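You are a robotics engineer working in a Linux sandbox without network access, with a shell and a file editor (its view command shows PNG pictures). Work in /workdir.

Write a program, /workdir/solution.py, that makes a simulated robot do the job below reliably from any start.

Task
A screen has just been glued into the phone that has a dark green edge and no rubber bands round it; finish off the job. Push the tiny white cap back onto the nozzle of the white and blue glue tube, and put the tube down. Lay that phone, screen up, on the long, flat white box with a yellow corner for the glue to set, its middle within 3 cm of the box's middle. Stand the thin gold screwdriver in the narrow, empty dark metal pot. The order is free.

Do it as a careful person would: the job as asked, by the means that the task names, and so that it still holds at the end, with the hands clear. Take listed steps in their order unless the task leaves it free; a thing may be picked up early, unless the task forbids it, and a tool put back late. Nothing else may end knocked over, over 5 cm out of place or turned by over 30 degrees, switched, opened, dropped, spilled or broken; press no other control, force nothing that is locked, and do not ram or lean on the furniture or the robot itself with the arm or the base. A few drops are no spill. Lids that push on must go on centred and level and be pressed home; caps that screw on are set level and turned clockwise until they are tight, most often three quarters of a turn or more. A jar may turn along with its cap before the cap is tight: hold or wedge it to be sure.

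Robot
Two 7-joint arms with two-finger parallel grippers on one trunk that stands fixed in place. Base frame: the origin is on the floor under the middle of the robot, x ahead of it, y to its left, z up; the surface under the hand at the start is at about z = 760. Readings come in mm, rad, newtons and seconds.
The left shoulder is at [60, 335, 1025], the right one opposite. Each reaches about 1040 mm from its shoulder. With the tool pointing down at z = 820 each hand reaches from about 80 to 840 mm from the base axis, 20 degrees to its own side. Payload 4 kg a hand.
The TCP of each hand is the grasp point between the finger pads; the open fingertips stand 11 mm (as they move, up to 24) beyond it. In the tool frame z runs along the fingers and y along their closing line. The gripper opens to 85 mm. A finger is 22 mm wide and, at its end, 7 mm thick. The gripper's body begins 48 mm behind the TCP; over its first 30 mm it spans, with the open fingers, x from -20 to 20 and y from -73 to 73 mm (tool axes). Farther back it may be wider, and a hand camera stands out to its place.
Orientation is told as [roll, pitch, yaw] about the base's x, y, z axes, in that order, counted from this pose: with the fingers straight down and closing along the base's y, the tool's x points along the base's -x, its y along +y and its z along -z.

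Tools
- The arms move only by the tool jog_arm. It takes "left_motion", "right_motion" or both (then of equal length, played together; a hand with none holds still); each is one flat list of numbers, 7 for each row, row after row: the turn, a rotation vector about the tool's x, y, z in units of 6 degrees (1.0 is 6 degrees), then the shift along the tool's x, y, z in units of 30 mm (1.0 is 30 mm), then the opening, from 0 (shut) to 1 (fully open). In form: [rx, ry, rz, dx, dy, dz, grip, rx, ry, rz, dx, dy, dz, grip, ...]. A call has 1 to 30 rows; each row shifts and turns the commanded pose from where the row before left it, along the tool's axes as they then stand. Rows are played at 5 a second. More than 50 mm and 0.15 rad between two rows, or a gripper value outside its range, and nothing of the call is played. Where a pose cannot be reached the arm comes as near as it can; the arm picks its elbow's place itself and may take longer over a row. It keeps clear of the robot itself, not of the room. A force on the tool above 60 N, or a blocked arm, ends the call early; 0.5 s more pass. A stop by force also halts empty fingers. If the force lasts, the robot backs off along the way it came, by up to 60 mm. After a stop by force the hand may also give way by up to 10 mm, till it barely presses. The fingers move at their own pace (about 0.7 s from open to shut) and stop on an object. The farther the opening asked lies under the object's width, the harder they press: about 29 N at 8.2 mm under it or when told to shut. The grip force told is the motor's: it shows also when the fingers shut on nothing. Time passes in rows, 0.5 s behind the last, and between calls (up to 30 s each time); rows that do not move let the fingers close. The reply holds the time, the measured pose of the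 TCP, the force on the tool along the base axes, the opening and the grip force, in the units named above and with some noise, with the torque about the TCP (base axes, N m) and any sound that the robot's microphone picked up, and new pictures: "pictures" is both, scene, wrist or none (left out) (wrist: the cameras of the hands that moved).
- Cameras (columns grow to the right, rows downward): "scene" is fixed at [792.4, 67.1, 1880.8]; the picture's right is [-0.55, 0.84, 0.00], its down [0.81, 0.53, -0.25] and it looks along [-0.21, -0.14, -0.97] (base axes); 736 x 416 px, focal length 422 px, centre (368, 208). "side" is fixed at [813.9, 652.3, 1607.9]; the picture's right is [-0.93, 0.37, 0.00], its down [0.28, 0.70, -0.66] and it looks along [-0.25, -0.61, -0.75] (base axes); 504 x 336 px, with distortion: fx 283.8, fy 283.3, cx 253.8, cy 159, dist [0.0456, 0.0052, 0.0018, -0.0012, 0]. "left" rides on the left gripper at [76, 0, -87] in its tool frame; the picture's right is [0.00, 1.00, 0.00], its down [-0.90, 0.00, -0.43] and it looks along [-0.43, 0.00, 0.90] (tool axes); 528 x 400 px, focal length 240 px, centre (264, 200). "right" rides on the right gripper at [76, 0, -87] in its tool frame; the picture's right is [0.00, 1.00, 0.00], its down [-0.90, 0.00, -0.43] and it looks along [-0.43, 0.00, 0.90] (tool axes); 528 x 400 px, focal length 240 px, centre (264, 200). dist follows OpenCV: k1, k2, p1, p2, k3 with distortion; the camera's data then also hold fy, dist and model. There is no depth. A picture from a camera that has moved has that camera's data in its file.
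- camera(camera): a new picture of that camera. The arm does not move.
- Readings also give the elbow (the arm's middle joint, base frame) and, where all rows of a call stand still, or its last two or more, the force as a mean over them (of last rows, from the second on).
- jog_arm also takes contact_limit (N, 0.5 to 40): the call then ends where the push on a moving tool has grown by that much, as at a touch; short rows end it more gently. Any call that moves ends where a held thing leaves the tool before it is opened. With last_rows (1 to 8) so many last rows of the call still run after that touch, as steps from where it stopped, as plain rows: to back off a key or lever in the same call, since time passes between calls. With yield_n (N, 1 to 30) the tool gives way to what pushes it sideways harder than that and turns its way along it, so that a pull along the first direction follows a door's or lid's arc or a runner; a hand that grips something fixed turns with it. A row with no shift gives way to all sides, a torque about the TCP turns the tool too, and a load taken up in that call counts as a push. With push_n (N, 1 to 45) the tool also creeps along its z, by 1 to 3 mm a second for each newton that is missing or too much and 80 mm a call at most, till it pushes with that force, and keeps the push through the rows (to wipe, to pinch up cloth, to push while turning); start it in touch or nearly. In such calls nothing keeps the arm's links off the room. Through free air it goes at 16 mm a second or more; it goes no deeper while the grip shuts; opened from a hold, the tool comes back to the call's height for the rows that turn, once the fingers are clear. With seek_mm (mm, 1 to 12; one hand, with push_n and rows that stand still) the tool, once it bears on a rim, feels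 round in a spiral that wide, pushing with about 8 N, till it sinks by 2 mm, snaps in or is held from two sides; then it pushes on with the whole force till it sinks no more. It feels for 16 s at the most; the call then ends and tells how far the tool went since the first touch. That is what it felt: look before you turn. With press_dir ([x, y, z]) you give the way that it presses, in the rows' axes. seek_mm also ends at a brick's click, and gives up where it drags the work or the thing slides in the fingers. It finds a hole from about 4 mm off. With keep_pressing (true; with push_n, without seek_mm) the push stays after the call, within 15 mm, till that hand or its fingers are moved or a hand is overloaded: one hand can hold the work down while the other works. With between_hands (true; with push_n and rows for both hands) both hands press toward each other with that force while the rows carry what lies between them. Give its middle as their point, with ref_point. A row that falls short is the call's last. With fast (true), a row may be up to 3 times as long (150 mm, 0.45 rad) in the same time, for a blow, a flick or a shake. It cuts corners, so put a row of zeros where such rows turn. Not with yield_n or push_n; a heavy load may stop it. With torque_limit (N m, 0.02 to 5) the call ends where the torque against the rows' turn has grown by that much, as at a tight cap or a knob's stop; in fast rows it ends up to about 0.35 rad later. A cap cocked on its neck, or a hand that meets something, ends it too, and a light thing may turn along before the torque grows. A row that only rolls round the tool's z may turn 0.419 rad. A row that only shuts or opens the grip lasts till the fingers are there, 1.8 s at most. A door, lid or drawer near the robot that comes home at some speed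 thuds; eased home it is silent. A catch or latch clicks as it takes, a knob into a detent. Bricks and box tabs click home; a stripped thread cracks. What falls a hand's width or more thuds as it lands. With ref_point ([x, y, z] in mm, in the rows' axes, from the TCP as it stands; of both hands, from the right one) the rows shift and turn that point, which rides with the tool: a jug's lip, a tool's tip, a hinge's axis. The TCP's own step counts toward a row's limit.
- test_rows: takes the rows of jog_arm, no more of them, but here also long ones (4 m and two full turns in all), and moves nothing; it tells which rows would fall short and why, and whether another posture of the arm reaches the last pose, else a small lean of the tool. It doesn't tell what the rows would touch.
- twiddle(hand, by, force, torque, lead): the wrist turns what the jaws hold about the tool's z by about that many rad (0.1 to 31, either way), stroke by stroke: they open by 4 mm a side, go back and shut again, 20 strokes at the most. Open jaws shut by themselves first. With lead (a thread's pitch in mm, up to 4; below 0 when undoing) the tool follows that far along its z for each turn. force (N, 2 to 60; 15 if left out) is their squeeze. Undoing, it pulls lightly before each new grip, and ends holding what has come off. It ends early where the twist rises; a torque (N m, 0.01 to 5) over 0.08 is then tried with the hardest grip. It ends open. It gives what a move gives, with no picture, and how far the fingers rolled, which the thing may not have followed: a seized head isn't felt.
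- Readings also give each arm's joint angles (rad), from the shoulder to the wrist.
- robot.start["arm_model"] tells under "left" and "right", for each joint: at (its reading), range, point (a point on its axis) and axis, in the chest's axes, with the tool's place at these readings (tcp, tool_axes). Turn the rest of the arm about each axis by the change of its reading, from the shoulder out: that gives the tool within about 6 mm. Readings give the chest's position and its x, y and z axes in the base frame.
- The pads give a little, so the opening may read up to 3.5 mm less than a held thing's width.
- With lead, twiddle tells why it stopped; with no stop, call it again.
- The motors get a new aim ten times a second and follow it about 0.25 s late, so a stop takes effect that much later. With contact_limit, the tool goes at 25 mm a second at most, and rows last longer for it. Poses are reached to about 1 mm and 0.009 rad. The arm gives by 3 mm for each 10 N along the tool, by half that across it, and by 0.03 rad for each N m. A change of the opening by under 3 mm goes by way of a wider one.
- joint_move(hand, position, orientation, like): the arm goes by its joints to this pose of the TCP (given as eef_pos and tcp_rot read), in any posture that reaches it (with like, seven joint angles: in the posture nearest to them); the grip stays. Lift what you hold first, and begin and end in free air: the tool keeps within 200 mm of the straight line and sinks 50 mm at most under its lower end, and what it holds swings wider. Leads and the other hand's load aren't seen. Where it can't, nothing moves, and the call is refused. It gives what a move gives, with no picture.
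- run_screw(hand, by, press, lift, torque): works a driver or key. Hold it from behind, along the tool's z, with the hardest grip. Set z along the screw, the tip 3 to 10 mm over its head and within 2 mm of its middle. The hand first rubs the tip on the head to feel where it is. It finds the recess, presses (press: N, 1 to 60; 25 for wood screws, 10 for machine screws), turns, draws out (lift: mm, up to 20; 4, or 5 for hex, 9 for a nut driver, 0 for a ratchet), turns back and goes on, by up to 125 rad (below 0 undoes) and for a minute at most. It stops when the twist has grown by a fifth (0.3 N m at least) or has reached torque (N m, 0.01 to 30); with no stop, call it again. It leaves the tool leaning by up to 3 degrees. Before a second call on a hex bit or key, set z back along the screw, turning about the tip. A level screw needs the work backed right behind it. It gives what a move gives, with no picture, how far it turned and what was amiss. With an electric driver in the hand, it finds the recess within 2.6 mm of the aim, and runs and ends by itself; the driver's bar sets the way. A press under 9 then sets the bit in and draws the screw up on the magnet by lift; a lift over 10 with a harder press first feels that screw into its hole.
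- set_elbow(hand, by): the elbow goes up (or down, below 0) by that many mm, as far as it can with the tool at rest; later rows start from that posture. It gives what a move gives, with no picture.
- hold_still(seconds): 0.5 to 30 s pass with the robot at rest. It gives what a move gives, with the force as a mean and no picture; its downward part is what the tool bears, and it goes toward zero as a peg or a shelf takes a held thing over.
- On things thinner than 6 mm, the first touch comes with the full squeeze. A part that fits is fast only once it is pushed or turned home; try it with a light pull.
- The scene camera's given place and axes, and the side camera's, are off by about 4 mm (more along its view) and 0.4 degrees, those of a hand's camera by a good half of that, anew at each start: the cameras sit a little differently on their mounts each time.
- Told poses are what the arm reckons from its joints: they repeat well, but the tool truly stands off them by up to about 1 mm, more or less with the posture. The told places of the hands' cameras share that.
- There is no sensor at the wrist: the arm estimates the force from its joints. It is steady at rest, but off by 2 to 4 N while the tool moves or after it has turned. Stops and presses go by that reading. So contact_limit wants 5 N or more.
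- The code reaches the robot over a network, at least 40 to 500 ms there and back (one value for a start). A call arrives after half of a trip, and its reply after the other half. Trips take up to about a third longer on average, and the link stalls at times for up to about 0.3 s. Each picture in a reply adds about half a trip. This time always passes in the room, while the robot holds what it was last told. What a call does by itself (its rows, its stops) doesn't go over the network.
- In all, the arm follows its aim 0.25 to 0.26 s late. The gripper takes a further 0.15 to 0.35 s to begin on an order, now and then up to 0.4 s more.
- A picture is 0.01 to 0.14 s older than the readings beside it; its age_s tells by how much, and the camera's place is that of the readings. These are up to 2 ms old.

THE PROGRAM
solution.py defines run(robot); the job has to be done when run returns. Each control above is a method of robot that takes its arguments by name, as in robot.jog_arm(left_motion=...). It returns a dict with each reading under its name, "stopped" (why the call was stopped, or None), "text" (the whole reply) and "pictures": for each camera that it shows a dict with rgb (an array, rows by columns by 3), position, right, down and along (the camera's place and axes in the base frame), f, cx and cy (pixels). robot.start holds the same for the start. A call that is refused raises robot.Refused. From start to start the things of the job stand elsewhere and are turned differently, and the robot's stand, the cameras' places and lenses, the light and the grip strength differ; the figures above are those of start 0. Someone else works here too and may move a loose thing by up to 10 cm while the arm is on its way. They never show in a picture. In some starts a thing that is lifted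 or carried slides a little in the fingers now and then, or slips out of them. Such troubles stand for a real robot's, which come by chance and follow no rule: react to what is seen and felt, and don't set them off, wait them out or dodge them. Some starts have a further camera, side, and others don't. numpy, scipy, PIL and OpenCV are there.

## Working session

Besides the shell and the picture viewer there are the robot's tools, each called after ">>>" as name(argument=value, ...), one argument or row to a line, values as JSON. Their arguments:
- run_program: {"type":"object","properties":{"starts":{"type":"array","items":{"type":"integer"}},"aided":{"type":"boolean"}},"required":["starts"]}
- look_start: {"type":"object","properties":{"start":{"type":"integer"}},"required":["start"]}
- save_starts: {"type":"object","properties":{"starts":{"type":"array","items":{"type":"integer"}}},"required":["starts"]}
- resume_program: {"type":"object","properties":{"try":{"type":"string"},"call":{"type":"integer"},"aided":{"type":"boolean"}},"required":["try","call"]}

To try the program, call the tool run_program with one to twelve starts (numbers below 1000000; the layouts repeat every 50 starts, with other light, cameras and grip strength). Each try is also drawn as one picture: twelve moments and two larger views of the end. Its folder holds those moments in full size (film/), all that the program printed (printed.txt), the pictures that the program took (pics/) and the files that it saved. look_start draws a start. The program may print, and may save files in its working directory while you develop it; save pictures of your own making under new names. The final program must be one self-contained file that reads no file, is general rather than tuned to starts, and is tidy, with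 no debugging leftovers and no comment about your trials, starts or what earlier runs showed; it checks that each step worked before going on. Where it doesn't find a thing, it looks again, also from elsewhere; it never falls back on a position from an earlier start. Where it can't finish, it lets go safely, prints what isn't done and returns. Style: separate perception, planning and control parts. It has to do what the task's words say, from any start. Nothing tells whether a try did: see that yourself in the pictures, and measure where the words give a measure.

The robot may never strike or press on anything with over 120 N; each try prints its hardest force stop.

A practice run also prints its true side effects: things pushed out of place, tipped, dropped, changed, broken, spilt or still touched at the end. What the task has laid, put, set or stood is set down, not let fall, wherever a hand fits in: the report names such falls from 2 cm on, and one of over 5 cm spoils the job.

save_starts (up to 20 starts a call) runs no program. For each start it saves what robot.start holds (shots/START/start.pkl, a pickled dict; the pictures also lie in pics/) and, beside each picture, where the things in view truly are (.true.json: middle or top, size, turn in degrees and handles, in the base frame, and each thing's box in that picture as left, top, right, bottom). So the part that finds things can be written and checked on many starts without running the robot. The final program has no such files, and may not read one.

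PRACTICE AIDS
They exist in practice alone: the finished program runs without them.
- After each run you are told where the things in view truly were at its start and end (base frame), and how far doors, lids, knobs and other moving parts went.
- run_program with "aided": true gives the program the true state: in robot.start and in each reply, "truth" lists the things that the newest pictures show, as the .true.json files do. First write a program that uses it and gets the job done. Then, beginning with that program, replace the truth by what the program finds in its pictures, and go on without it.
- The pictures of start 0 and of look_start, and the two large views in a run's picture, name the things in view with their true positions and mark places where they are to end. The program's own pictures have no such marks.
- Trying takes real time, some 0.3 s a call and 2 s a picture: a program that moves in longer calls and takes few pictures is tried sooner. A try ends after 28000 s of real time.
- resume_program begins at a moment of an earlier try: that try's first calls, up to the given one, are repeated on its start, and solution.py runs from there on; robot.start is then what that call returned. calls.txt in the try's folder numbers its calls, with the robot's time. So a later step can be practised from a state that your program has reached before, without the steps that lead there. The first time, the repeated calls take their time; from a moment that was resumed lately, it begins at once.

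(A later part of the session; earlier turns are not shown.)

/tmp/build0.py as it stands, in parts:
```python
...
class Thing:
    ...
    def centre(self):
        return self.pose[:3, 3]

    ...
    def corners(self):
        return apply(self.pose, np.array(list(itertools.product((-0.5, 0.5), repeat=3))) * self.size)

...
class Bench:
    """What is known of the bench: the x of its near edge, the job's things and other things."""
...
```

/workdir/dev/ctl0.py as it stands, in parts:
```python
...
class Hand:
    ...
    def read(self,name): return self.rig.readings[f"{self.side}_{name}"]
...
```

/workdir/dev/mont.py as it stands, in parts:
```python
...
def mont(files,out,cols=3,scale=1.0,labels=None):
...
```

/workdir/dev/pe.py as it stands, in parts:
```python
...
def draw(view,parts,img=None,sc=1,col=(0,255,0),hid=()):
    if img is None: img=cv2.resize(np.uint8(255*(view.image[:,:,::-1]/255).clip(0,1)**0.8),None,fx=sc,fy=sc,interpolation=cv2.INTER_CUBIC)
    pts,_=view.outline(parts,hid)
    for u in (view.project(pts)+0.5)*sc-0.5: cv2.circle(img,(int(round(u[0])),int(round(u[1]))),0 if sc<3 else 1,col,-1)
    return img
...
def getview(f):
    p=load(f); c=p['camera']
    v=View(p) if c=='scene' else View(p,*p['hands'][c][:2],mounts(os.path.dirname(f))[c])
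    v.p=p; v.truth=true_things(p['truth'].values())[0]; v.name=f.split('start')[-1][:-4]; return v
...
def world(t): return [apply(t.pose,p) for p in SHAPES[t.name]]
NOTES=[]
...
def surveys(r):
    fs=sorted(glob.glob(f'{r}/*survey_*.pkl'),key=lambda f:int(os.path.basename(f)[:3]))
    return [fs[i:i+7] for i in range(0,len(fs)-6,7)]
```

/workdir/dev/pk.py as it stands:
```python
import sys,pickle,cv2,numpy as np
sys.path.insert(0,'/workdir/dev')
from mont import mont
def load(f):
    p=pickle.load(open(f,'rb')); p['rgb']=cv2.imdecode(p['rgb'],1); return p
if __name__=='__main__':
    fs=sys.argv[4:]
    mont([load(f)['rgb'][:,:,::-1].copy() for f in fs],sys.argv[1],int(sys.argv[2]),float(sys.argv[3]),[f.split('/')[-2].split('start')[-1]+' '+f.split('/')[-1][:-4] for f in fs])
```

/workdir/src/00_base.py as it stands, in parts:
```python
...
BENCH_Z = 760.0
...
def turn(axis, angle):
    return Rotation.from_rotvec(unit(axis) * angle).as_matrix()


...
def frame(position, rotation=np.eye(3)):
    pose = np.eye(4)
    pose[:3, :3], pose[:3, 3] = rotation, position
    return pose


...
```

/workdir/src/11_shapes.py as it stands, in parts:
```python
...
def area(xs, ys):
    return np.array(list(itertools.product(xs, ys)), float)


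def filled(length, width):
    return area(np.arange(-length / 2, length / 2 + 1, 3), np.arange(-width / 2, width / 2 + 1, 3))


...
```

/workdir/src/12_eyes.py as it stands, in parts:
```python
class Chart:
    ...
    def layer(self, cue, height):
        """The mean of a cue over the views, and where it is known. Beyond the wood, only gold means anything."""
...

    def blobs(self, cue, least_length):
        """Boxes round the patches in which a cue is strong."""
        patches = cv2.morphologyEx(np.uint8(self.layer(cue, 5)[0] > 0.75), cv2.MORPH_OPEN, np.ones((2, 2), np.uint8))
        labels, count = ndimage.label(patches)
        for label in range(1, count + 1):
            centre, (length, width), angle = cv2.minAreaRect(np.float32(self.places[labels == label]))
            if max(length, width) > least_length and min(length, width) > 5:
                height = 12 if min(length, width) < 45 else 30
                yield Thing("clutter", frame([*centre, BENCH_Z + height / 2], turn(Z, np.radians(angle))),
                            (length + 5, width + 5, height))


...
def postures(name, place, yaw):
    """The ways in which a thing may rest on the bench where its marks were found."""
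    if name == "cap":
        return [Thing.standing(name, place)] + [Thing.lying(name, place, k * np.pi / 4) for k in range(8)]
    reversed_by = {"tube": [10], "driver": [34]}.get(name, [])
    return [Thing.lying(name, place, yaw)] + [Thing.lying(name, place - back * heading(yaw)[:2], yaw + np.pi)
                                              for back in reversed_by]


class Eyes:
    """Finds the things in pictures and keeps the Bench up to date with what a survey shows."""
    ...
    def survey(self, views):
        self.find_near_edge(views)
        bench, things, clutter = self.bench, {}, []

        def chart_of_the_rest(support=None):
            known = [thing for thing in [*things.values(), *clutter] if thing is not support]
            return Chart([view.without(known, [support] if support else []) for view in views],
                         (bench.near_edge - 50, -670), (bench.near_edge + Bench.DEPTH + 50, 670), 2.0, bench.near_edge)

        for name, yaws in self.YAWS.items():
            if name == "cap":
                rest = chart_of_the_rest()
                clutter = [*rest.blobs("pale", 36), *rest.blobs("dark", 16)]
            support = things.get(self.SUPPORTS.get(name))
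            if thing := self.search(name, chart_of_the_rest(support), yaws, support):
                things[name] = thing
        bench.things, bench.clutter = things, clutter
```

```bash
cd /workdir; for f in dev/aided.sh dev/log.py dev/stub.py dev/truth.py dev/pe.py dev/ts.py dev/tsr.py dev/ts.sh dev/mock.py dev/h1.py dev/e6.py dev/zoom.py; do echo "### $f"; cat $f; done
```

```text
### dev/aided.sh
cat src/00_base.py src/05_things.py src/18_bench.py dev/truth.py dev/stub.py src/20_kin.py src/22_plan.py src/30_control.py src/40_job.py dev/log.py $1 > solution.py
### dev/log.py


# ---- dev only: logging and picture saving
import os,sys,time,traceback
LOGF=None; TRUTH={}; STATE=dict(n=0,job=None,tag='')
def log(*a):
    print(*a,file=LOGF,flush=True)
def true_of(name):
    return next((t for t in TRUTH.values() if NAMES.get(t['name'])==name),None)
_run=run
def run(robot):
    global LOGF
    LOGF=open('log.txt','w')
    for t in robot.start.get('truth',[]) or []: TRUTH[t['name']]=t
    job=Job(robot); STATE['job']=job; rig=job.rig; call=rig.call
    def logged(control,**a):
        r=call(control,**a)
        for t in r.get('truth',[]) or []: TRUTH[t['name']]=t
        if control!='camera':
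            h=[s for s in SIDES if s+'_motion' in a or a.get('hand')==s]
            extra=[l[:150] for l in r['text'].split('\n') if not l.startswith(('left_','right_','chest','time_s','left joints','right joints'))]
            if not h: log(f"  {r['time_s']:.0f} {control}",*extra)
            for s in h:
                H=job.hands[s]; inh=''
                for G in job.hands.values():
                    t=G.load and true_of(G.load.name)
                    if t and t in (r.get('truth') or []): inh+=f" [{G.load.name} {(apply(np.linalg.inv(G.pose),t['centre'])-G.load.centre).round(0)} y{t['yaw']} t{t['tilt']}]"
                log(f"  {r['time_s']:.0f} {s[0]} {control[:4]} {H.pose[:3,3].round(1)} gap {H.gap} F {H.reading('wrist_force')} q {H.joints.round(1)}",inh,*extra)
        return r
    rig.call=logged
    pic=rig.picture
    def picture(c):
        p0=pic(c); p=dict(p0); p['truth']=dict(TRUTH); p['hands']={s:(h.pose,h.gap,h.load and (h.load.name,h.load.pose)) for s,h in job.hands.items()}
        p['rgb']=cv2.imencode('.png',p['rgb'])[1]; p['camera']=c; p['near_edge']=job.bench.near_edge
        p['bench']={n:t.pose for n,t in job.bench.things.items()}
        st=[f for f in traceback.extract_stack() if f.name not in('picture','look','<listcomp>','g','<genexpr>')]
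        fr=sys._getframe(2); tag=st[-1].name+(fr.f_locals.get('name','') if st[-1].name=='check' else fr.f_locals['hand'].load.name if st[-1].name=='regard_load' else '')
        pickle.dump(p,open(f"{STATE['n']:03d}_{tag}_{c}.pkl",'wb')); log('   pic',STATE['n'],tag,c); STATE['n']+=1
        return p0
    rig.picture=picture
    for nm in ('pick','put','draw_near','recover','cap_tube','stand_driver','lay_phone','return_tube','survey','holds'):
        def wrapf(nm=nm,f=getattr(job,nm)):
            def g(*a,**k):
                d=''
                if nm=='pick': d=f"{a[0].thing.name} {a[0].side} lean {np.degrees(np.arccos(-a[0].tool[2,2])):.0f}"
                if nm=='recover': d=str(a[0])
                if nm=='holds': l0=a[0].pose
                log(nm.upper(),d); r=f(*a,**k)
                if nm=='holds': log('HOLDS',r,rig.sounds)
                return r
            return g
        setattr(job,nm,wrapf())
    if 'hook' in globals(): hook(job)
    try: job.run()
    except Exception as e:
        log(traceback.format_exc()); print('CRASH',repr(e)[:100])
### dev/stub.py
class Eyes:
    def __init__(self,bench): self.bench=bench
    def view(self,camera,picture,hands): return picture
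    def find_near_edge(self,views):
        if not self.bench.near_edge: self.bench.near_edge=round((true_of('tube')['centre'][0]-650)/50)*50+527
    def now(self): return true_things(TRUTH.values())
    def survey(self,views):
        th,cl=self.now(); b=self.bench; b.clutter=cl
        b.capped=b.capped or ('cap' in th and np.linalg.norm(th['cap'].centre-cap_seat(th['tube'].pose)[:3,3])<6)
        b.potted=th['driver'].centre[2]>800
        if b.capped: th.pop('cap',None)
        if b.potted: th.pop('driver')
        b.things=th
    def find_again(self,thing,views):
        t=self.now()[0][thing.name]
        if thing.name=='phone' and t.axis@thing.axis<0: t=t.at(t.pose@frame([0,0,0],turn(Z,np.pi)))
        if t.upright or thing.name=='pot': t=thing.at(frame(t.centre,thing.pose[:3,:3]))
        if np.linalg.norm(t.centre-thing.centre)>12 or t.axis@thing.axis<0.95:
            log('MOVED',thing.name,thing.centre.round(),t.centre); return None
        return t
    def find_held(self,thing,tool,views): return thing
    def find_pair(self,tube,cap,views): return tube,cap
    def cap_is_on(self,tube,views): return True
    def driver_is_in(self,pot,views): return True


### dev/truth.py
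import json,glob,pickle
NAMES={'glue tube':'tube','glue cap':'cap','pentalobe screwdriver':'driver','green phone':'phone','screen box':'box','steel pot':'pot'}
def true_things(lst):
    out={};clutter=[]
    for t in lst:
        n=NAMES.get(t['name']); c=np.array(t['centre']); y=np.radians(t.get('yaw',0))
        if n=='tube': th=Thing.lying(n,c,y-np.pi/2); th.pose[2,3]=c[2]
        elif n=='cap':
            th=Thing.standing(n,c) if t['tilt']<45 else Thing.lying(n,c,y+np.pi/2); th.pose[2,3]=c[2]
        elif n=='driver':
            th=Thing.lying(n,c,y+np.pi); th.pose[2,3]=c[2]
        elif n: th=Thing.lying(n,c,y); th.pose[2,3]=c[2]
        else:
            if t['name']=='watch display': clutter.append(Thing('clutter',frame([*c[:2],772]),(40,46,24)))
            continue
        out[n]=th
    return out,clutter
def start_truth(s):
    th={}
    for f in glob.glob(f'/workdir/shots/{s}/pics/*.true.json'):
        for t in json.load(open(f))['things']: th[t['name']]=t
    c=np.array(th['glue tube']['centre']); o=np.round((c-[650,-61,768])/50)*50
    th.setdefault('glue cap',dict(name='glue cap',centre=list(o+[630,-150,769]),yaw=-90,tilt=0))
    th.setdefault('watch display',dict(name='watch display',centre=list(o+[620,-280,764]),yaw=-90,tilt=0))
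    return list(th.values()),o
### dev/pe.py
"""offline perception helpers"""
import sys,glob,pickle,os,time
sys.path.insert(0,'/workdir/dev')
import numpy as np,cv2
from mont import mont
from pk import load
_src=''.join(open(f).read() for f in sorted(glob.glob('/workdir/src/*.py'))+['/workdir/dev/truth.py'])
open('/tmp/build%d.py'%(os.getpid()%2),'w').write(_src); exec(compile(_src,'/tmp/build%d.py'%(os.getpid()%2),'exec'))
RUNS=sorted(glob.glob('/workdir/runs/013_start*')+glob.glob('/workdir/runs/016_start*'))
def intool(p):
    T=p['hands'][p['camera']][0]; q=dict(p); q['position']=apply(np.linalg.inv(T),p['position'])
    for k in('right','down','along'): q[k]=np.array(p[k])@T[:3,:3]
    return q
def draw(view,parts,img=None,sc=1,col=(0,255,0),hid=()):
    if img is None: img=cv2.resize(np.uint8(255*(view.image[:,:,::-1]/255).clip(0,1)**0.8),None,fx=sc,fy=sc,interpolation=cv2.INTER_CUBIC)
    pts,_=view.outline(parts,hid)
    for u in (view.project(pts)+0.5)*sc-0.5: cv2.circle(img,(int(round(u[0])),int(round(u[1]))),0 if sc<3 else 1,col,-1)
    return img
_ME={}
def mounts(r):
    f=f'{r}/mount.npy'
    if r not in _ME:
        if not os.path.exists(f):
            np.save(f,[mount_error([(p,p['hands'][s][0]) for p in map(load,sorted(glob.glob(f'{r}/*survey_{s}.pkl'))[:3])]) for s in SIDES])
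        _ME[r]=dict(zip(SIDES,np.load(f)))
    return _ME[r]
def getview(f):
    p=load(f); c=p['camera']
    v=View(p) if c=='scene' else View(p,*p['hands'][c][:2],mounts(os.path.dirname(f))[c])
    v.p=p; v.truth=true_things(p['truth'].values())[0]; v.name=f.split('start')[-1][:-4]; return v
def crop(view,parts,sc,size,others=()):
    img=draw(view,parts,sc=sc)
    for o in others: img=draw(view,o,img,sc,(0,0,255))
    c=((view.project(np.vstack(parts)).min(0)+view.project(np.vstack(parts)).max(0))/2+0.5)*sc
    return cv2.getRectSubPix(img,size,(float(c[0]),float(c[1])))
def world(t): return [apply(t.pose,p) for p in SHAPES[t.name]]
NOTES=[]
def NOTE(*a): NOTES.append(a)
def surveys(r):
    fs=sorted(glob.glob(f'{r}/*survey_*.pkl'),key=lambda f:int(os.path.basename(f)[:3]))
    return [fs[i:i+7] for i in range(0,len(fs)-6,7)]
### dev/ts.py
"""survey test: python3 dev/ts.py first|all part nparts"""
exec(open('/workdir/dev/pe.py').read())
cv2.setNumThreads(1)
mode,part,n=sys.argv[1],int(sys.argv[2]),int(sys.argv[3])
S=[s for r in RUNS for s in (surveys(r)[:1] if mode=='first' else surveys(r)[1:])]
res=[]
for fs in S[part::n]:
    vs=[getview(f) for f in fs]; eyes=Eyes(Bench()); NOTES.clear(); t0=time.time(); eyes.survey(vs[1:])
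    res.append(dict(name=vs[0].name,things={k:t.pose for k,t in eyes.bench.things.items()},truth={k:t.pose for k,t in vs[-1].truth.items()},raw=vs[-1].p['truth'],
        notes=[(a,t.pose,g,q) for a,t,g,q in NOTES],edge=eyes.bench.near_edge-vs[1].p['near_edge'],dt=time.time()-t0,capped=eyes.bench.capped,potted=eyes.bench.potted,clutter=[(c.pose,c.size) for c in eyes.bench.clutter]))
pickle.dump(res,open(f'/tmp/ts_{mode}_{part}.pkl','wb'))
### dev/tsr.py
exec(open('/workdir/dev/pe.py').read())
R=[r for f in sorted(glob.glob(f'/tmp/ts_{sys.argv[1]}_*.pkl')) for r in pickle.load(open(f,'rb'))]
print(len(R),'surveys; time',np.mean([r['dt'] for r in R]).round(1),'edge',sorted(set(int(r['edge']) for r in R)))
for n in SIZES:
    E=[];G=[];F=[];bad=[]
    for r in R:
        if n not in r['truth']: continue
        t=Thing(n,r['truth'][n],SIZES[n]); f=r['things'].get(n); f=None if f is None else Thing(n,f,SIZES[n])
        gone=(n=='cap' and (np.linalg.norm(t.centre-cap_seat(r['truth']['tube'])[:3,3])<8 or t.centre[2]>772 or t.centre[2]<700)) or (n=='driver' and t.centre[2]>800)
        near=[(g,q) for a,p,g,q in r['notes'] if a==n and np.linalg.norm(p[:3,3]-t.centre)<8 and not gone]
        far=[(g*g*q,round(float(g),2),round(float(q),2),r['name'][:6],p[:3,3].round().astype(int).tolist()) for a,p,g,q in r['notes'] if a==n and (gone or np.linalg.norm(p[:3,3]-t.centre)>40)]
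        if near: G.append(max(near,key=lambda x:x[0]**2*x[1]))
        if far: F.append(max(far))
        if gone:
            if f is not None: bad.append(f"{r['name'][:6]} false {f.centre.round()}")
            if not r['capped' if n=='cap' else 'potted'] and t.centre[2]>700: bad.append(f"{r['name'][:6]} unstowed")
            continue
        if n in('cap','driver') and r['capped' if n=='cap' else 'potted']: bad.append(f"{r['name'][:6]} STOWED")
        if f is None: bad.append(f"{r['name'][:6]} missed {t.centre.round()}"); continue
        dy=0 if n in('pot','cap') else np.degrees(wrap(f.yaw-t.yaw,np.pi if n in('phone','box') else 2*np.pi)); d=f.centre-t.centre
        if np.linalg.norm(d)>5 or abs(dy)>4 or f.upright!=t.upright: bad.append(f"{r['name'][:6]} {d.round()} {dy:.0f} up{int(f.upright)}{int(t.upright)}")
        else: E.append([*d,dy])
    if E: print(n,len(E),'err',np.mean(E,0).round(1),np.std(E,0).round(1),'true min/med',np.min(G,0).round(2),np.median(G,0).round(2),'false',[x[1:] for x in sorted(F)[-2:]])
    if bad: print('    BAD',len(bad),'; '.join(bad[:10]))
### dev/ts.sh
export OMP_NUM_THREADS=1 OPENBLAS_NUM_THREADS=1; python3 dev/ts.py $1 0 2 & python3 dev/ts.py $1 1 2; wait; python3 dev/tsr.py $1
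### dev/mock.py
"""Kinematic mock for logic tests of the aided (stub) build: python3 dev/mock.py start [slip name,...]"""
import sys,os,pickle,numpy as np
sys.path.insert(0,'/workdir'); import solution as S
from solution import *
class Mock:
    class Refused(Exception): pass
    def __init__(self,s,slips=(),seed=0):
        self.start=pickle.load(open(f'/workdir/shots/{s}/start.pkl','rb')); lst,o=start_truth(s)
        self.th,_=true_things(lst); self.extra=[t for t in lst if t['name']=='watch display']
        rig=Rig(self); self.kin=rig.kinematics; self.pose={s:h.pose for s,h in rig.hands.items()}; self.gap={s:85. for s in SIDES}
        self.held={s:None for s in SIDES}; self.t=0; self.capped=False; self.slips=list(slips); self.rng=np.random.default_rng(seed); self.n=0
        self.start['truth']=self.truth()
    def truth(self):
        inv={v:k for k,v in NAMES.items()}; out=list(self.extra)
        for n,t in self.th.items():
            off={'tube':90,'driver':-180,'cap':-90}.get(n,0)
            out.append(dict(name=inv[n],centre=t.centre.tolist(),yaw=round(np.degrees(t.yaw)+off),tilt=0 if (n!='cap' or t.upright) else 97))
        return out
    def reply(self,stopped=None,heard=None):
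        self.t+=2; self.n+=1
        for s in SIDES:
            if self.held[s]: self.th[self.held[s].name]=self.held[s].at(self.pose[s]@self.held[s].pose)
        if self.capped and not self.held['right']: self.th['cap']=self.th['cap'].at(cap_seat(self.th['tube'].pose))
        r=dict(time_s=self.t,stopped=stopped,text='',truth=self.truth())
        if heard: r['heard']=heard
        for s in SIDES:
            q,m=self.kin[s].solve(self.pose[s])
            if m[0]<-0.1: print('  unreachable',s,self.pose[s][:3,3].round())
            r.update({s+'_eef_pos':self.pose[s][:3,3].tolist(),s+'_tcp_rot':Rotation.from_matrix(self.pose[s][:3,:3]@TOOL_DOWN).as_euler('xyz').tolist(),s+'_finger_gap':self.gap[s],s+'_joint angles':q[0].tolist(),s+'_wrist_force':[0,0,0]})
        return r
    def camera(self,camera): return dict(pictures={camera:dict(rgb=np.zeros((2,2,3),np.uint8))},truth=self.truth())
    def hold_still(self,seconds): return self.reply()
    def joint_move(self,hand,position,orientation,like):
        self.pose[hand]=frame(position,Rotation.from_euler('xyz',orientation).as_matrix()@TOOL_DOWN); return self.reply()
    def jog_arm(self,pictures,left_motion=None,right_motion=None,contact_limit=None):
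        s='left' if left_motion else 'right'; rows=np.array(left_motion or right_motion).reshape(-1,7); assert len(rows)<=30
        for r in rows:
            assert np.linalg.norm(r[3:6])*30<=50 and np.linalg.norm(r[:3])*np.radians(6)<=0.15,r
            step=frame(r[3:6]*30,Rotation.from_rotvec(r[:3]*np.radians(6)).as_matrix()); old=self.pose[s]; self.pose[s]=old@step
            h=self.held[s]
            if h:
                w=h.at(self.pose[s]@h.pose)
                if self.slips and self.slips[0]==h.name and w.centre[2]>800 and self.rng.random()<0.05 and not (h.name=='cap' and self.capped):
                    self.slips.pop(0); self.held[s]=None; self.gap[s]=0; sp={'cap':45,'driver':25}.get(h.name,8)
                    self.th[h.name]=Thing.lying(h.name,w.centre+self.rng.normal(0,sp,3),w.yaw+self.rng.normal(0,sp/20)); print('  slip',h.name,self.th[h.name].centre.round(),round(np.degrees(self.th[h.name].yaw))); return self.reply('left the tool')
                if h.name=='cap' and self.held['left']:
                    if self.capped: self.pose['left']=shifted(self.pose['left'],(self.pose[s]-old)[:3,3])
                    elif np.linalg.norm(w.centre-cap_seat(self.th['tube'].pose)[:3,3])<4.2: self.capped=True; return self.reply('force','snap')
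            if not h and self.gap[s]==0:
                tip=apply(self.pose[s],[-11,0,24]); way=(self.pose[s]-old)[:3,3]
                for n,t in self.th.items():
                    if n in GRIPS and tip[2]<766 and abs(way[2])<0.1 and way[0]<0 and t.distance(tip[None])[0]<2: self.th[n]=slide(t,tip,way)[-1]
            g=r[6]*85
            if h and g>0: self.reply(); self.held[s]=None
            if not h and g==0 and self.gap[s]>0:
                for n,t in self.th.items():
                    if n in GRIPS and t.distance(apply(self.pose[s],[[0,0,finger_reach(GRIPS[n].width)-3],[-9,0,finger_reach(GRIPS[n].width)-2]])).min()<3: self.held[s]=t.at(np.linalg.inv(self.pose[s])@t.pose)
            self.gap[s]=GRIPS[self.held[s].name].width if self.held[s] else g
        return self.reply()
if __name__=='__main__':
    os.makedirs('/tmp/mock',exist_ok=True); os.chdir('/tmp/mock'); import time
    for s in sys.argv[1].split(','):
        t0=time.time(); m=Mock(int(s),sys.argv[2].split(',') if len(sys.argv)>2 else (),int(s)); S.TRUTH.clear(); print('==',s,end=' '); S.run(m); print('   ',m.n,'calls',round(time.time()-t0),'s')
### dev/h1.py

def hook(job):
    job.TRIES=2; sv=job.survey; done=[]
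    def survey():
        sv()
        if not done:
            done.append(1)
            for side,hand in job.hands.items():
                R=leaning(0,np.radians(25.5)); c=np.array([job.bench.near_edge+200,OUTWARD[side]*230,BENCH_Z+320])
                job.travel(hand,job.planner.within_reach(side,frame(c-R@CAMERA_MOUNT,R))); (lambda:job.look(side))(); job.park(hand)
    job.survey=survey
### dev/e6.py

def run(robot):
    rig=Rig(robot); h=rig.hands['right']; h.opening=20
    h.aim=h.pose; p0=h.pose
    h.move(shifted(p0,Z*20))
    for lean in (30,45,15,0):
        R=leaning(np.radians(45),np.radians(lean)); tool=frame(np.array([620,-50,760.])-R@[-11,0,finger_reach(20)],R)
        h.move(shifted(tool,Z*20)); h.move(shifted(tool,Z*3))
        out=[]
        for dz in (0,-1.5,-3,-4.5):
            h.play([shifted(tool,Z*dz)]*3); out.append((round(float(apply(h.pose,[-11,0,finger_reach(20)])[2]-760),1),h.reading('wrist_force')[2]))
        h.move(shifted(tool,Z*25)); t=h.feel(shifted(tool,-Z*4),limit=7); a=(t,round(float(apply(h.pose,[-11,0,finger_reach(20)])[2]-760),1),h.reading('wrist_force')[2])
        h.set_opening(0); b=(round(float(apply(h.pose,[-11,0,finger_reach(20)])[2]-760),1),h.reading('wrist_force')[2],h.gap)
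        print(lean,out,a,b); h.opening=20; h.move(shifted(tool,Z*20))
### dev/zoom.py
import sys,cv2,numpy as np
sys.path.insert(0,'/workdir/dev')
from pk import load
from mont import mont
# zoom.py out cols scale x0 y0 x1 y1 gamma files
out,cols,sc=sys.argv[1],int(sys.argv[2]),float(sys.argv[3]); x0,y0,x1,y1=map(int,sys.argv[4:8]); g=float(sys.argv[8]); fs=sys.argv[9:]
mont([cv2.resize((255*(load(f)['rgb'][y0:y1,x0:x1,::-1]/255.)**g).astype(np.uint8),None,fx=sc,fy=sc,interpolation=cv2.INTER_CUBIC) for f in fs],out,cols,1,[f.split('/')[-2].split('start')[-1]+' '+f.split('/')[-1][:-4] for f in fs])
```

```bash
cd /workdir; python3 - <<'E'
import re
f='src/11_shapes.py'; s=open(f).read()
s=s.replace("""    return area(np.arange(-length / 2, length / 2 + 1, 3), np.arange(-width / 2, width / 2 + 1, 3))""",
"""    return area(*(np.linspace(-extent / 2, extent / 2, 2 + extent // 3) for extent in (length, width)))""")
open(f,'w').write(s)
E
rm -f /tmp/ts_*.pkl; time sh dev/ts.sh first
```

```text
24 surveys; time 7.7 edge [-10, -8, -6]
tube 24 err [ 1.   0.3  0.  -0.4] [1.2 1.  0.  0.4] true min/med [0.88 0.37] [0.94 0.43] false [(0.85, 0.19, '15/000', [811, -656, 768]), (0.83, 0.21, '18/000', [758, -655, 768])]
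cap 14 err [0.2 0.2 0.  0. ] [0.9 1.  0.  0. ] true min/med [0.72 0.3 ] [0.83 0.37] false [(0.85, 0.57, '2/000_', [708, -338, 765]), (0.92, 0.51, '4/000_', [658, -342, 765])]
    BAD 10 11/000 [ -22. -123.   -4.] 0 up01; 23/000 [ -18. -139.   -4.] 0 up01; 13/000 [ -23. -137.   -4.] 0 up01; 19/000 [ -20. -125.   -4.] 0 up01; 20/000 [ -19. -133.   -4.] 0 up01; 24/000 [ -21. -134.   -4.] 0 up01; 27/000 [  34. -472.   -4.] 0 up01; 4/000_ [ -22. -142.   -4.] 0 up01; 16/000 [ -20. -129.   -4.] 0 up01; 2/000_ [ -22. -138.   -4.] 0 up01
driver 23 err [ 0.6 -0.2  0.   0.2] [1.1 1.7 0.  1.1] true min/med [0.52 0.18] [0.68 0.23] false [(0.54, 0.19, '24/000', [858, -525, 764]), (0.65, 0.2, '34/000', [877, -214, 764])]
    BAD 1 20/000 [ -7. -32.   0.] -177 up00
phone 24 err [ 0.2  0.1  0.  -0.1] [1.  1.  0.  0.1] true min/med [0.76 0.35] [0.95 0.47] false [(0.74, 0.31, '8/000_', [796, 335, 764]), (0.79, 0.31, '23/000', [891, 72, 764])]
box 23 err [0.8 0.1 0.  0.2] [1.2 0.7 0.  0.3] true min/med [0.92 0.29] [0.95 0.41] false [(0.78, 0.25, '2/000_', [853, 449, 769]), (0.78, 0.27, '4/000_', [788, 380, 769])]
    BAD 1 13/000 [4. 3. 0.] 0 up00
pot 24 err [ 0.6 -0.5  0.   0. ] [1.3 1.  0.  0. ] true min/med [0.73 0.26] [0.85 0.35] false [(0.6, 0.22, '12/000', [620, -377, 795]), (0.62, 0.22, '6/000_', [617, -376, 795])]
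real	1m35.925s
user	3m7.265s
sys	0m1.053s
```

```bash
cd /workdir; cat > /tmp/v1.py <<'E'
exec(open('/workdir/dev/pe.py').read())
ims=[]
for r in ['runs/016_start2','runs/013_start23','runs/013_start27']:
    fs=surveys('/workdir/'+r)[0]; vs=[getview(f) for f in fs]; eyes=Eyes(Bench()); eyes.survey(vs[1:]); b=eyes.bench
    print(r,[(c.centre.round(),np.round(c.size)) for c in b.clutter])
    for v in vs[4:6]:
        img=draw(v,world(b['cap']),sc=2,col=(0,0,255))
        for c in b.clutter: img=draw(v,[c.corners()],img,2,(255,0,0))
        ims.append(img[:640])
mont(ims,'/tmp/a.png',2,0.9)
E
cat dev/mont.py; python3 /tmp/v1.py
```

```text
import sys,cv2,numpy as np
def mont(files,out,cols=3,scale=1.0,labels=None):
    ims=[cv2.imread(f) if isinstance(f,str) else f for f in files]
    ims=[cv2.resize(i,None,fx=scale,fy=scale,interpolation=cv2.INTER_CUBIC if scale>1 else cv2.INTER_AREA) for i in ims]
    h=max(i.shape[0] for i in ims);w=max(i.shape[1] for i in ims)
    rows=(len(ims)+cols-1)//cols
    M=np.zeros((rows*h,cols*w,3),np.uint8)
    for k,i in enumerate(ims):
        r,c=divmod(k,cols);M[r*h:r*h+i.shape[0],c*w:c*w+i.shape[1]]=i
        if labels: cv2.putText(M,str(labels[k]),(c*w+4,r*h+16),0,0.55,(0,255,255),1,cv2.LINE_AA)
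    cv2.imwrite(out,M)
if __name__=='__main__':
    mont(sys.argv[4:],sys.argv[1],int(sys.argv[2]),float(sys.argv[3]),[f.split('/')[-1][:-4] if 'shots' not in f else f.split('/')[1] for f in sys.argv[4:]])
runs/016_start2 [(array([ 752., -557.,  766.]), array([143.,  15.,  12.])), (array([ 813., -654.,  766.]), array([ 37., 109.,  12.])), (array([ 727., -328.,  766.]), array([41., 25., 12.]))]
runs/013_start23 [(array([ 752., -558.,  766.]), array([145.,  15.,  12.])), (array([ 814., -656.,  766.]), array([ 30., 111.,  12.])), (array([ 789., -661.,  766.]), array([23., 49., 12.])), (array([ 730., -332.,  766.]), array([48., 25., 12.]))]
runs/013_start27 [(array([ 754., -558.,  766.]), array([145.,  15.,  12.])), (array([ 814., -656.,  766.]), array([ 26., 103.,  12.])), (array([ 792., -661.,  766.]), array([23., 43., 12.])), (array([ 726., -329.,  766.]), array([43., 27., 12.]))]
```

View /tmp/a.png

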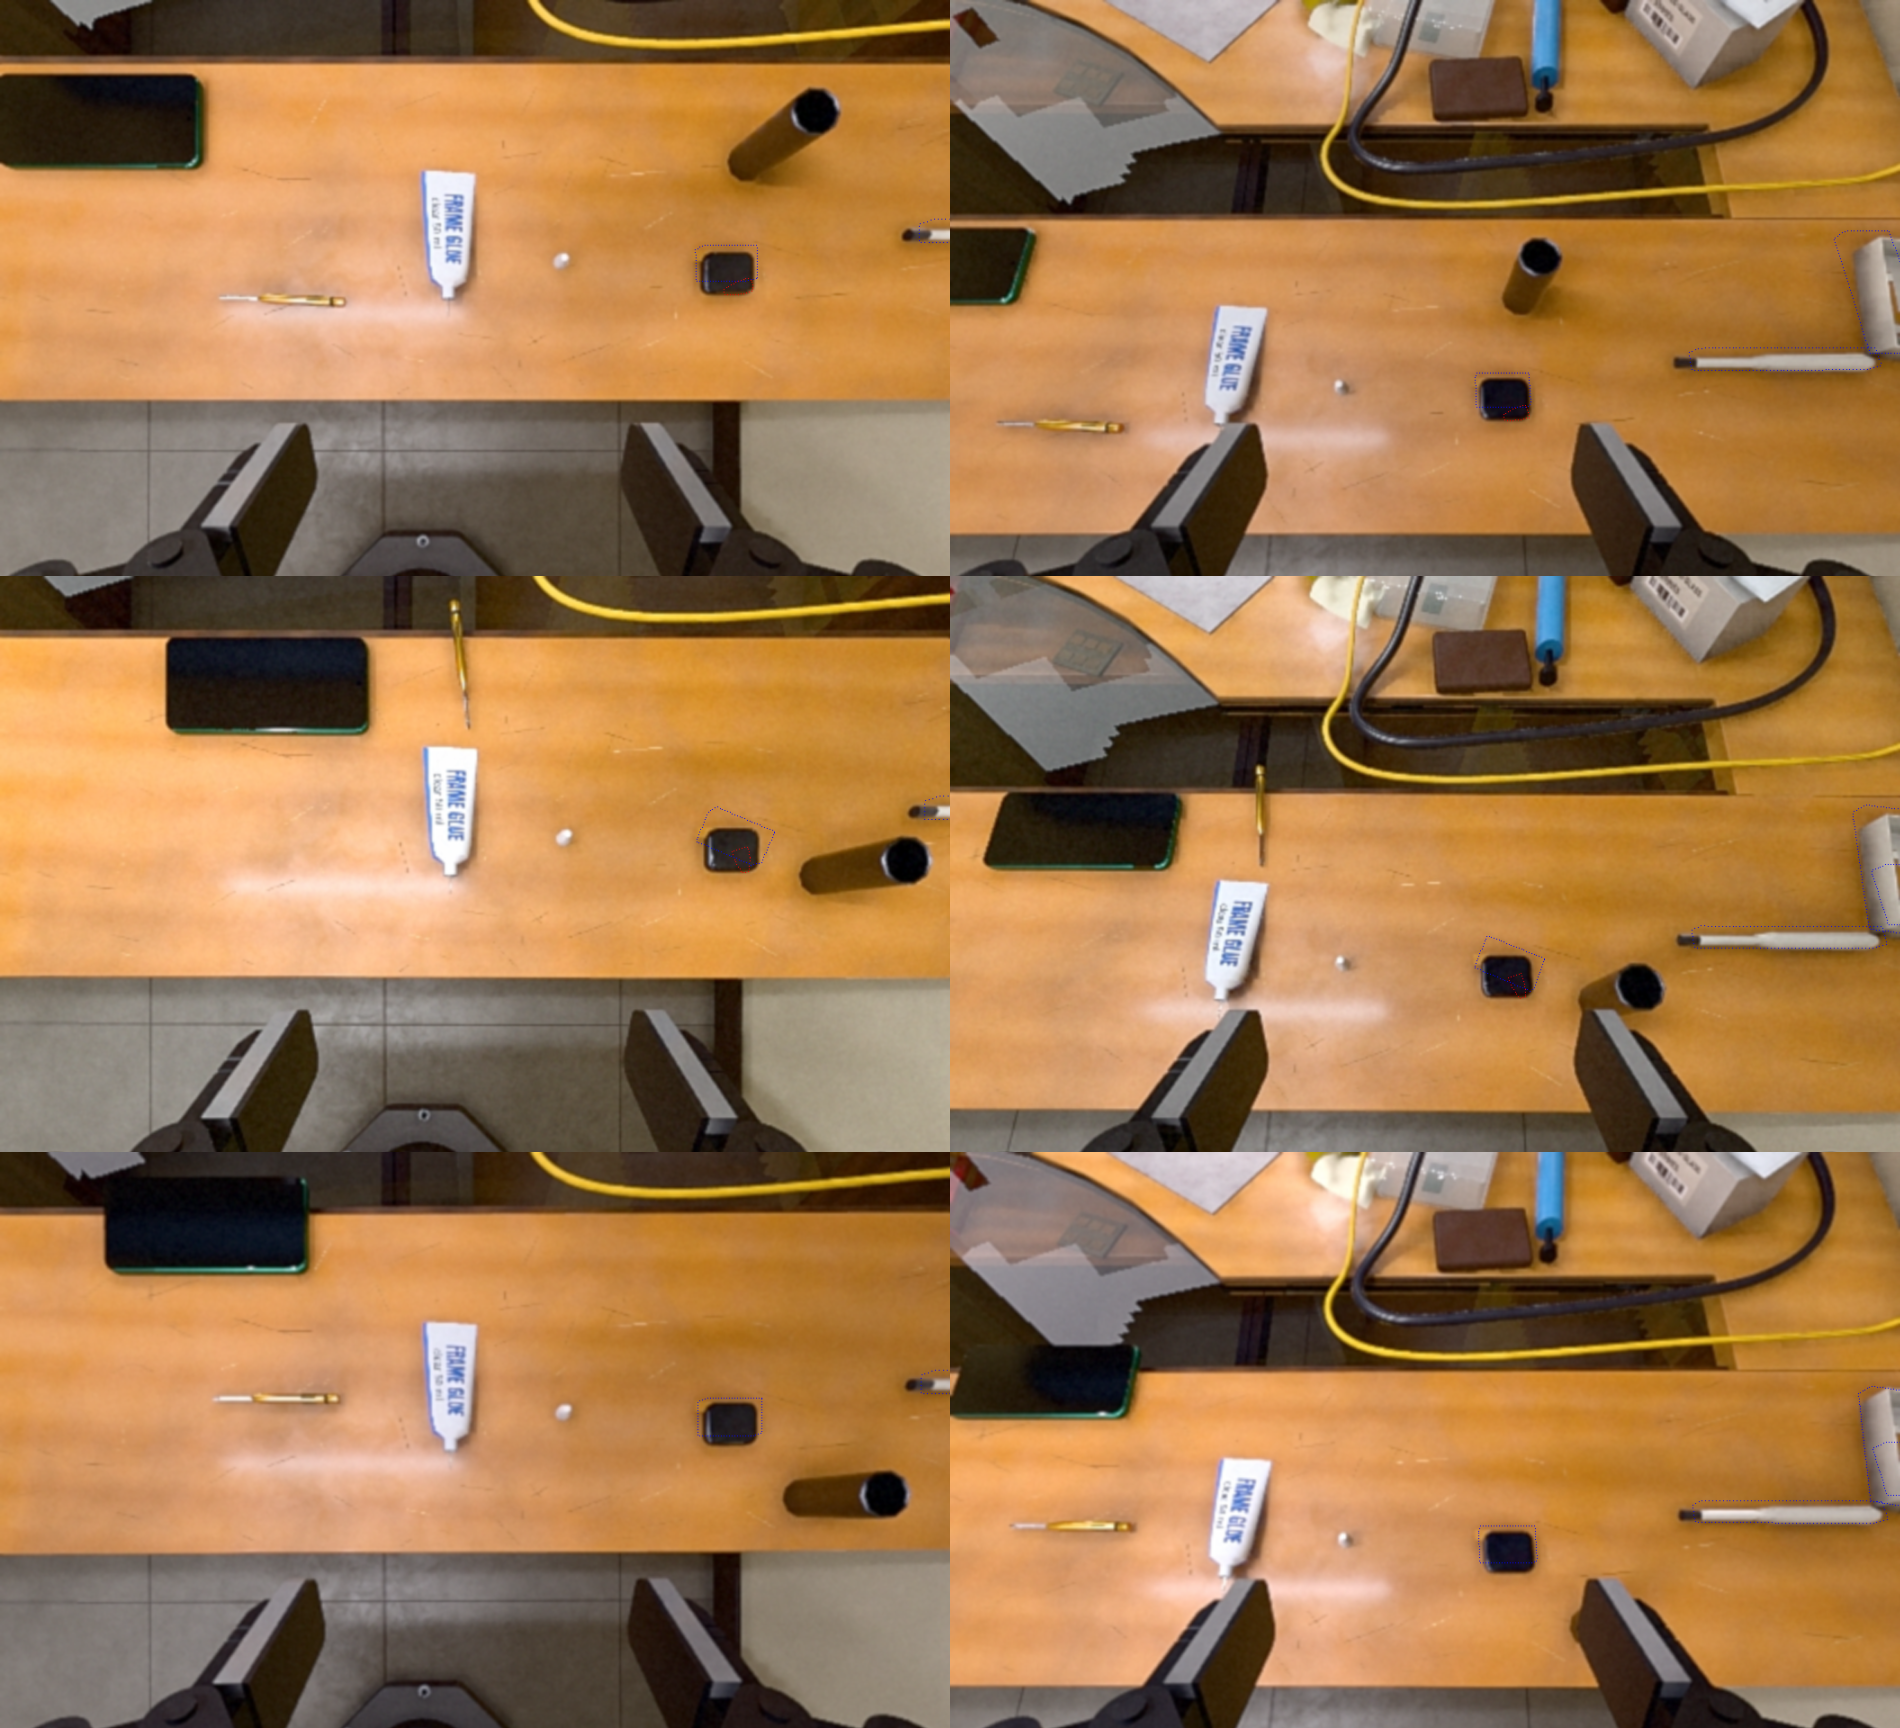

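```bash
cd /workdir; python3 - <<'E'
f='src/12_eyes.py'; s=open(f).read()
s=s.replace('''    def blobs(self, cue, least_length):
        """Boxes round the patches in which a cue is strong."""
        patches = cv2.morphologyEx(np.uint8(self.layer(cue, 5)[0] > 0.75), cv2.MORPH_OPEN, np.ones((2, 2), np.uint8))
        labels, count = ndimage.label(patches)
''','''    def clutter(self, least_length):
        """Boxes round the patches in which something covers the wood."""
        wood, known = self.layer("wood", 5)
        patches = cv2.morphologyEx(np.uint8(known - wood > 0.7), cv2.MORPH_OPEN, np.ones((3, 3), np.uint8))
        labels, count = ndimage.label(patches)
''')
s=s.replace('''            if max(length, width) > least_length and min(length, width) > 5:
                height = 12 if min(length, width) < 45 else 30
                yield Thing("clutter", frame([*centre, BENCH_Z + height / 2], turn(Z, np.radians(angle))),
                            (length + 5, width + 5, height))
''','''            if max(length, width) > least_length and min(length, width) > 6:
                height = 12 if min(length, width) < 50 else 30
                yield Thing("clutter", frame([*centre, BENCH_Z + height / 2], turn(Z, np.radians(angle))),
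                            (length + 5, width + 5, height))
''')
s=s.replace('''            if name == "cap":
                rest = chart_of_the_rest()
                clutter = [*rest.blobs("pale", 36), *rest.blobs("dark", 16)]
''','''            if name == "cap":
                clutter = list(chart_of_the_rest().clutter(70))
''')
s=s.replace('''        bench.things, bench.clutter = things, clutter
''','''        clutter = []
        bench.things, bench.clutter = things, list(chart_of_the_rest().clutter(24))
''')
open(f,'w').write(s)
f='dev/tsr.py'; s=open(f).read()
s+='''
from collections import Counter
C=Counter()
for r in R:
    w=next((np.array(t['centre']) for t in r['raw'].values() if t['name']=='watch display'),None)
    for p,sz in r['clutter']:
        d=p[:3,3]-w; k='watch' if np.linalg.norm(d)<12 else 'brush' if np.linalg.norm(d[:2]-[32,-228])<25 else 'parts' if d[1]<-280 else None
        C[k]+=1
        if k is None: print('  clutter?',r['name'][:6],p[:3,3].round(),np.round(sz))
print(C)
'''
open(f,'w').write(s)
E
rm -f /tmp/ts_*.pkl; time sh dev/ts.sh first
```

```text
24 surveys; time 8.6 edge [-10, -8, -6]
tube 24 err [ 1.   0.3  0.  -0.4] [1.2 1.  0.  0.4] true min/med [0.88 0.37] [0.94 0.43] false [(0.85, 0.19, '15/000', [811, -656, 768]), (0.83, 0.21, '18/000', [758, -655, 768])]
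cap 20 err [0.1 0.2 0.  0. ] [0.7 0.9 0.  0. ] true min/med [0.72 0.3 ] [0.82 0.37] false [(0.94, 0.5, '24/000', [702, -498, 765]), (0.92, 0.52, '11/000', [700, -482, 765])]
    BAD 4 11/000 [  20. -282.   -4.] 0 up01; 20/000 [  22. -301.   -4.] 0 up01; 24/000 [  22. -298.   -4.] 0 up01; 27/000 missed [ 730. -200.  769.]
driver 23 err [ 0.6 -0.2  0.   0.2] [1.1 1.7 0.  1.1] true min/med [0.52 0.18] [0.68 0.23] false [(0.54, 0.19, '24/000', [858, -525, 764]), (0.65, 0.2, '34/000', [877, -214, 764])]
    BAD 1 20/000 [ -7. -32.   0.] -177 up00
phone 24 err [ 0.2  0.1  0.  -0.1] [1.  1.  0.  0.1] true min/med [0.76 0.35] [0.95 0.47] false [(0.74, 0.31, '8/000_', [796, 335, 764]), (0.79, 0.31, '23/000', [891, 72, 764])]
box 23 err [0.8 0.1 0.  0.2] [1.2 0.7 0.  0.3] true min/med [0.92 0.29] [0.95 0.41] false [(0.78, 0.25, '2/000_', [853, 449, 769]), (0.78, 0.27, '4/000_', [788, 380, 769])]
    BAD 1 13/000 [4. 3. 0.] 0 up00
pot 24 err [ 0.6 -0.5  0.   0. ] [1.3 1.  0.  0. ] true min/med [0.73 0.26] [0.85 0.35] false [(0.6, 0.22, '12/000', [620, -377, 795]), (0.62, 0.22, '6/000_', [617, -376, 795])]
  clutter? 23/000 [ 768. -593.  775.] [ 97. 233.  30.]
  clutter? 7/000_ [525. 478. 766.] [49. 13. 12.]
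  clutter? 7/000_ [577. 378. 775.] [ 57. 171.  30.]
Counter({'watch': 24, 'brush': 22, 'parts': 21, None: 3})
real	1m47.244s
user	3m29.315s
sys	0m0.908s
```

```bash
cd /workdir; cat > /tmp/v1.py <<'E'
exec(open('/workdir/dev/pe.py').read())
ims=[]
for r,ks in [('runs/013_start11',(5,6)),('runs/013_start27',(4,6)),('runs/013_start7',(2,3))]:
    fs=surveys('/workdir/'+r)[0]; vs=[getview(f) for f in fs]; eyes=Eyes(Bench()); NOTES.clear(); eyes.survey(vs[1:]); b=eyes.bench
    print(r,[(c.centre.round(),np.round(c.size)) for c in b.clutter],[(t.centre.round(),round(g,2),round(q,2)) for a,t,g,q in NOTES if a=='cap'][::9])
    for k in ks:
        v=vs[k]; img=None
        for t in b.things.values(): img=draw(v,world(t),img,sc=2,col=(0,0,255))
        for c in b.clutter: img=draw(v,[c.corners()],img,2,(255,0,0))
        ims.append(img[:560])
mont(ims,'/tmp/a.png',2,0.9)
E
python3 /tmp/v1.py
```

```text
runs/013_start11 [(array([ 670., -330.,  766.]), array([41., 35., 12.])), (array([ 700., -564.,  766.]), array([133.,  15.,  12.])), (array([ 735., -655.,  766.]), array([35., 57., 12.])), (array([ 790., -660.,  766.]), array([25., 47., 12.]))] [(array([ 701., -494.,  769.]), np.float32(0.92), np.float64(0.42)), (array([ 680., -199.,  769.]), np.float32(0.75), np.float64(0.37)), (array([ 715., -664.,  769.]), np.float32(0.74), np.float64(0.13))]
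runs/013_start27 [(array([ 720., -331.,  766.]), array([43., 35., 12.])), (array([ 752., -551.,  766.]), array([159.,  15.,  12.])), (array([ 813., -656.,  766.]), array([ 33., 109.,  12.])), (array([ 804., -660.,  766.]), array([12., 36., 12.]))] [(array([839., 161., 769.]), np.float32(0.84), np.float64(0.05)), (array([847., 160., 769.]), np.float32(0.84), np.float64(0.08)), (array([837., 116., 769.]), np.float32(0.83), 0.0), (array([838., 116., 765.]), np.float32(0.83), 0.0), (array([836., 136., 769.]), np.float32(0.79), 0.0), (array([836., 129., 765.]), np.float32(0.79), 0.0)]
runs/013_start7 [(array([525., 478., 766.]), array([49., 13., 12.])), (array([577., 378., 775.]), array([ 57., 171.,  30.])), (array([ 619., -330.,  766.]), array([41., 33., 12.])), (array([ 649., -557.,  766.]), array([ 13., 143.,  12.])), (array([ 683., -655.,  766.]), array([35., 53., 12.])), (array([ 727., -660.,  766.]), array([25., 76., 12.]))] [(array([714., -80., 769.]), np.float32(0.91), 0.0), (array([710., -85., 765.]), np.float32(0.91), np.float64(0.02)), (array([ 629., -199.,  769.]), np.float32(0.89), np.float64(0.38)), (array([ 664., -643.,  769.]), np.float32(0.73), np.float64(0.17))]
```

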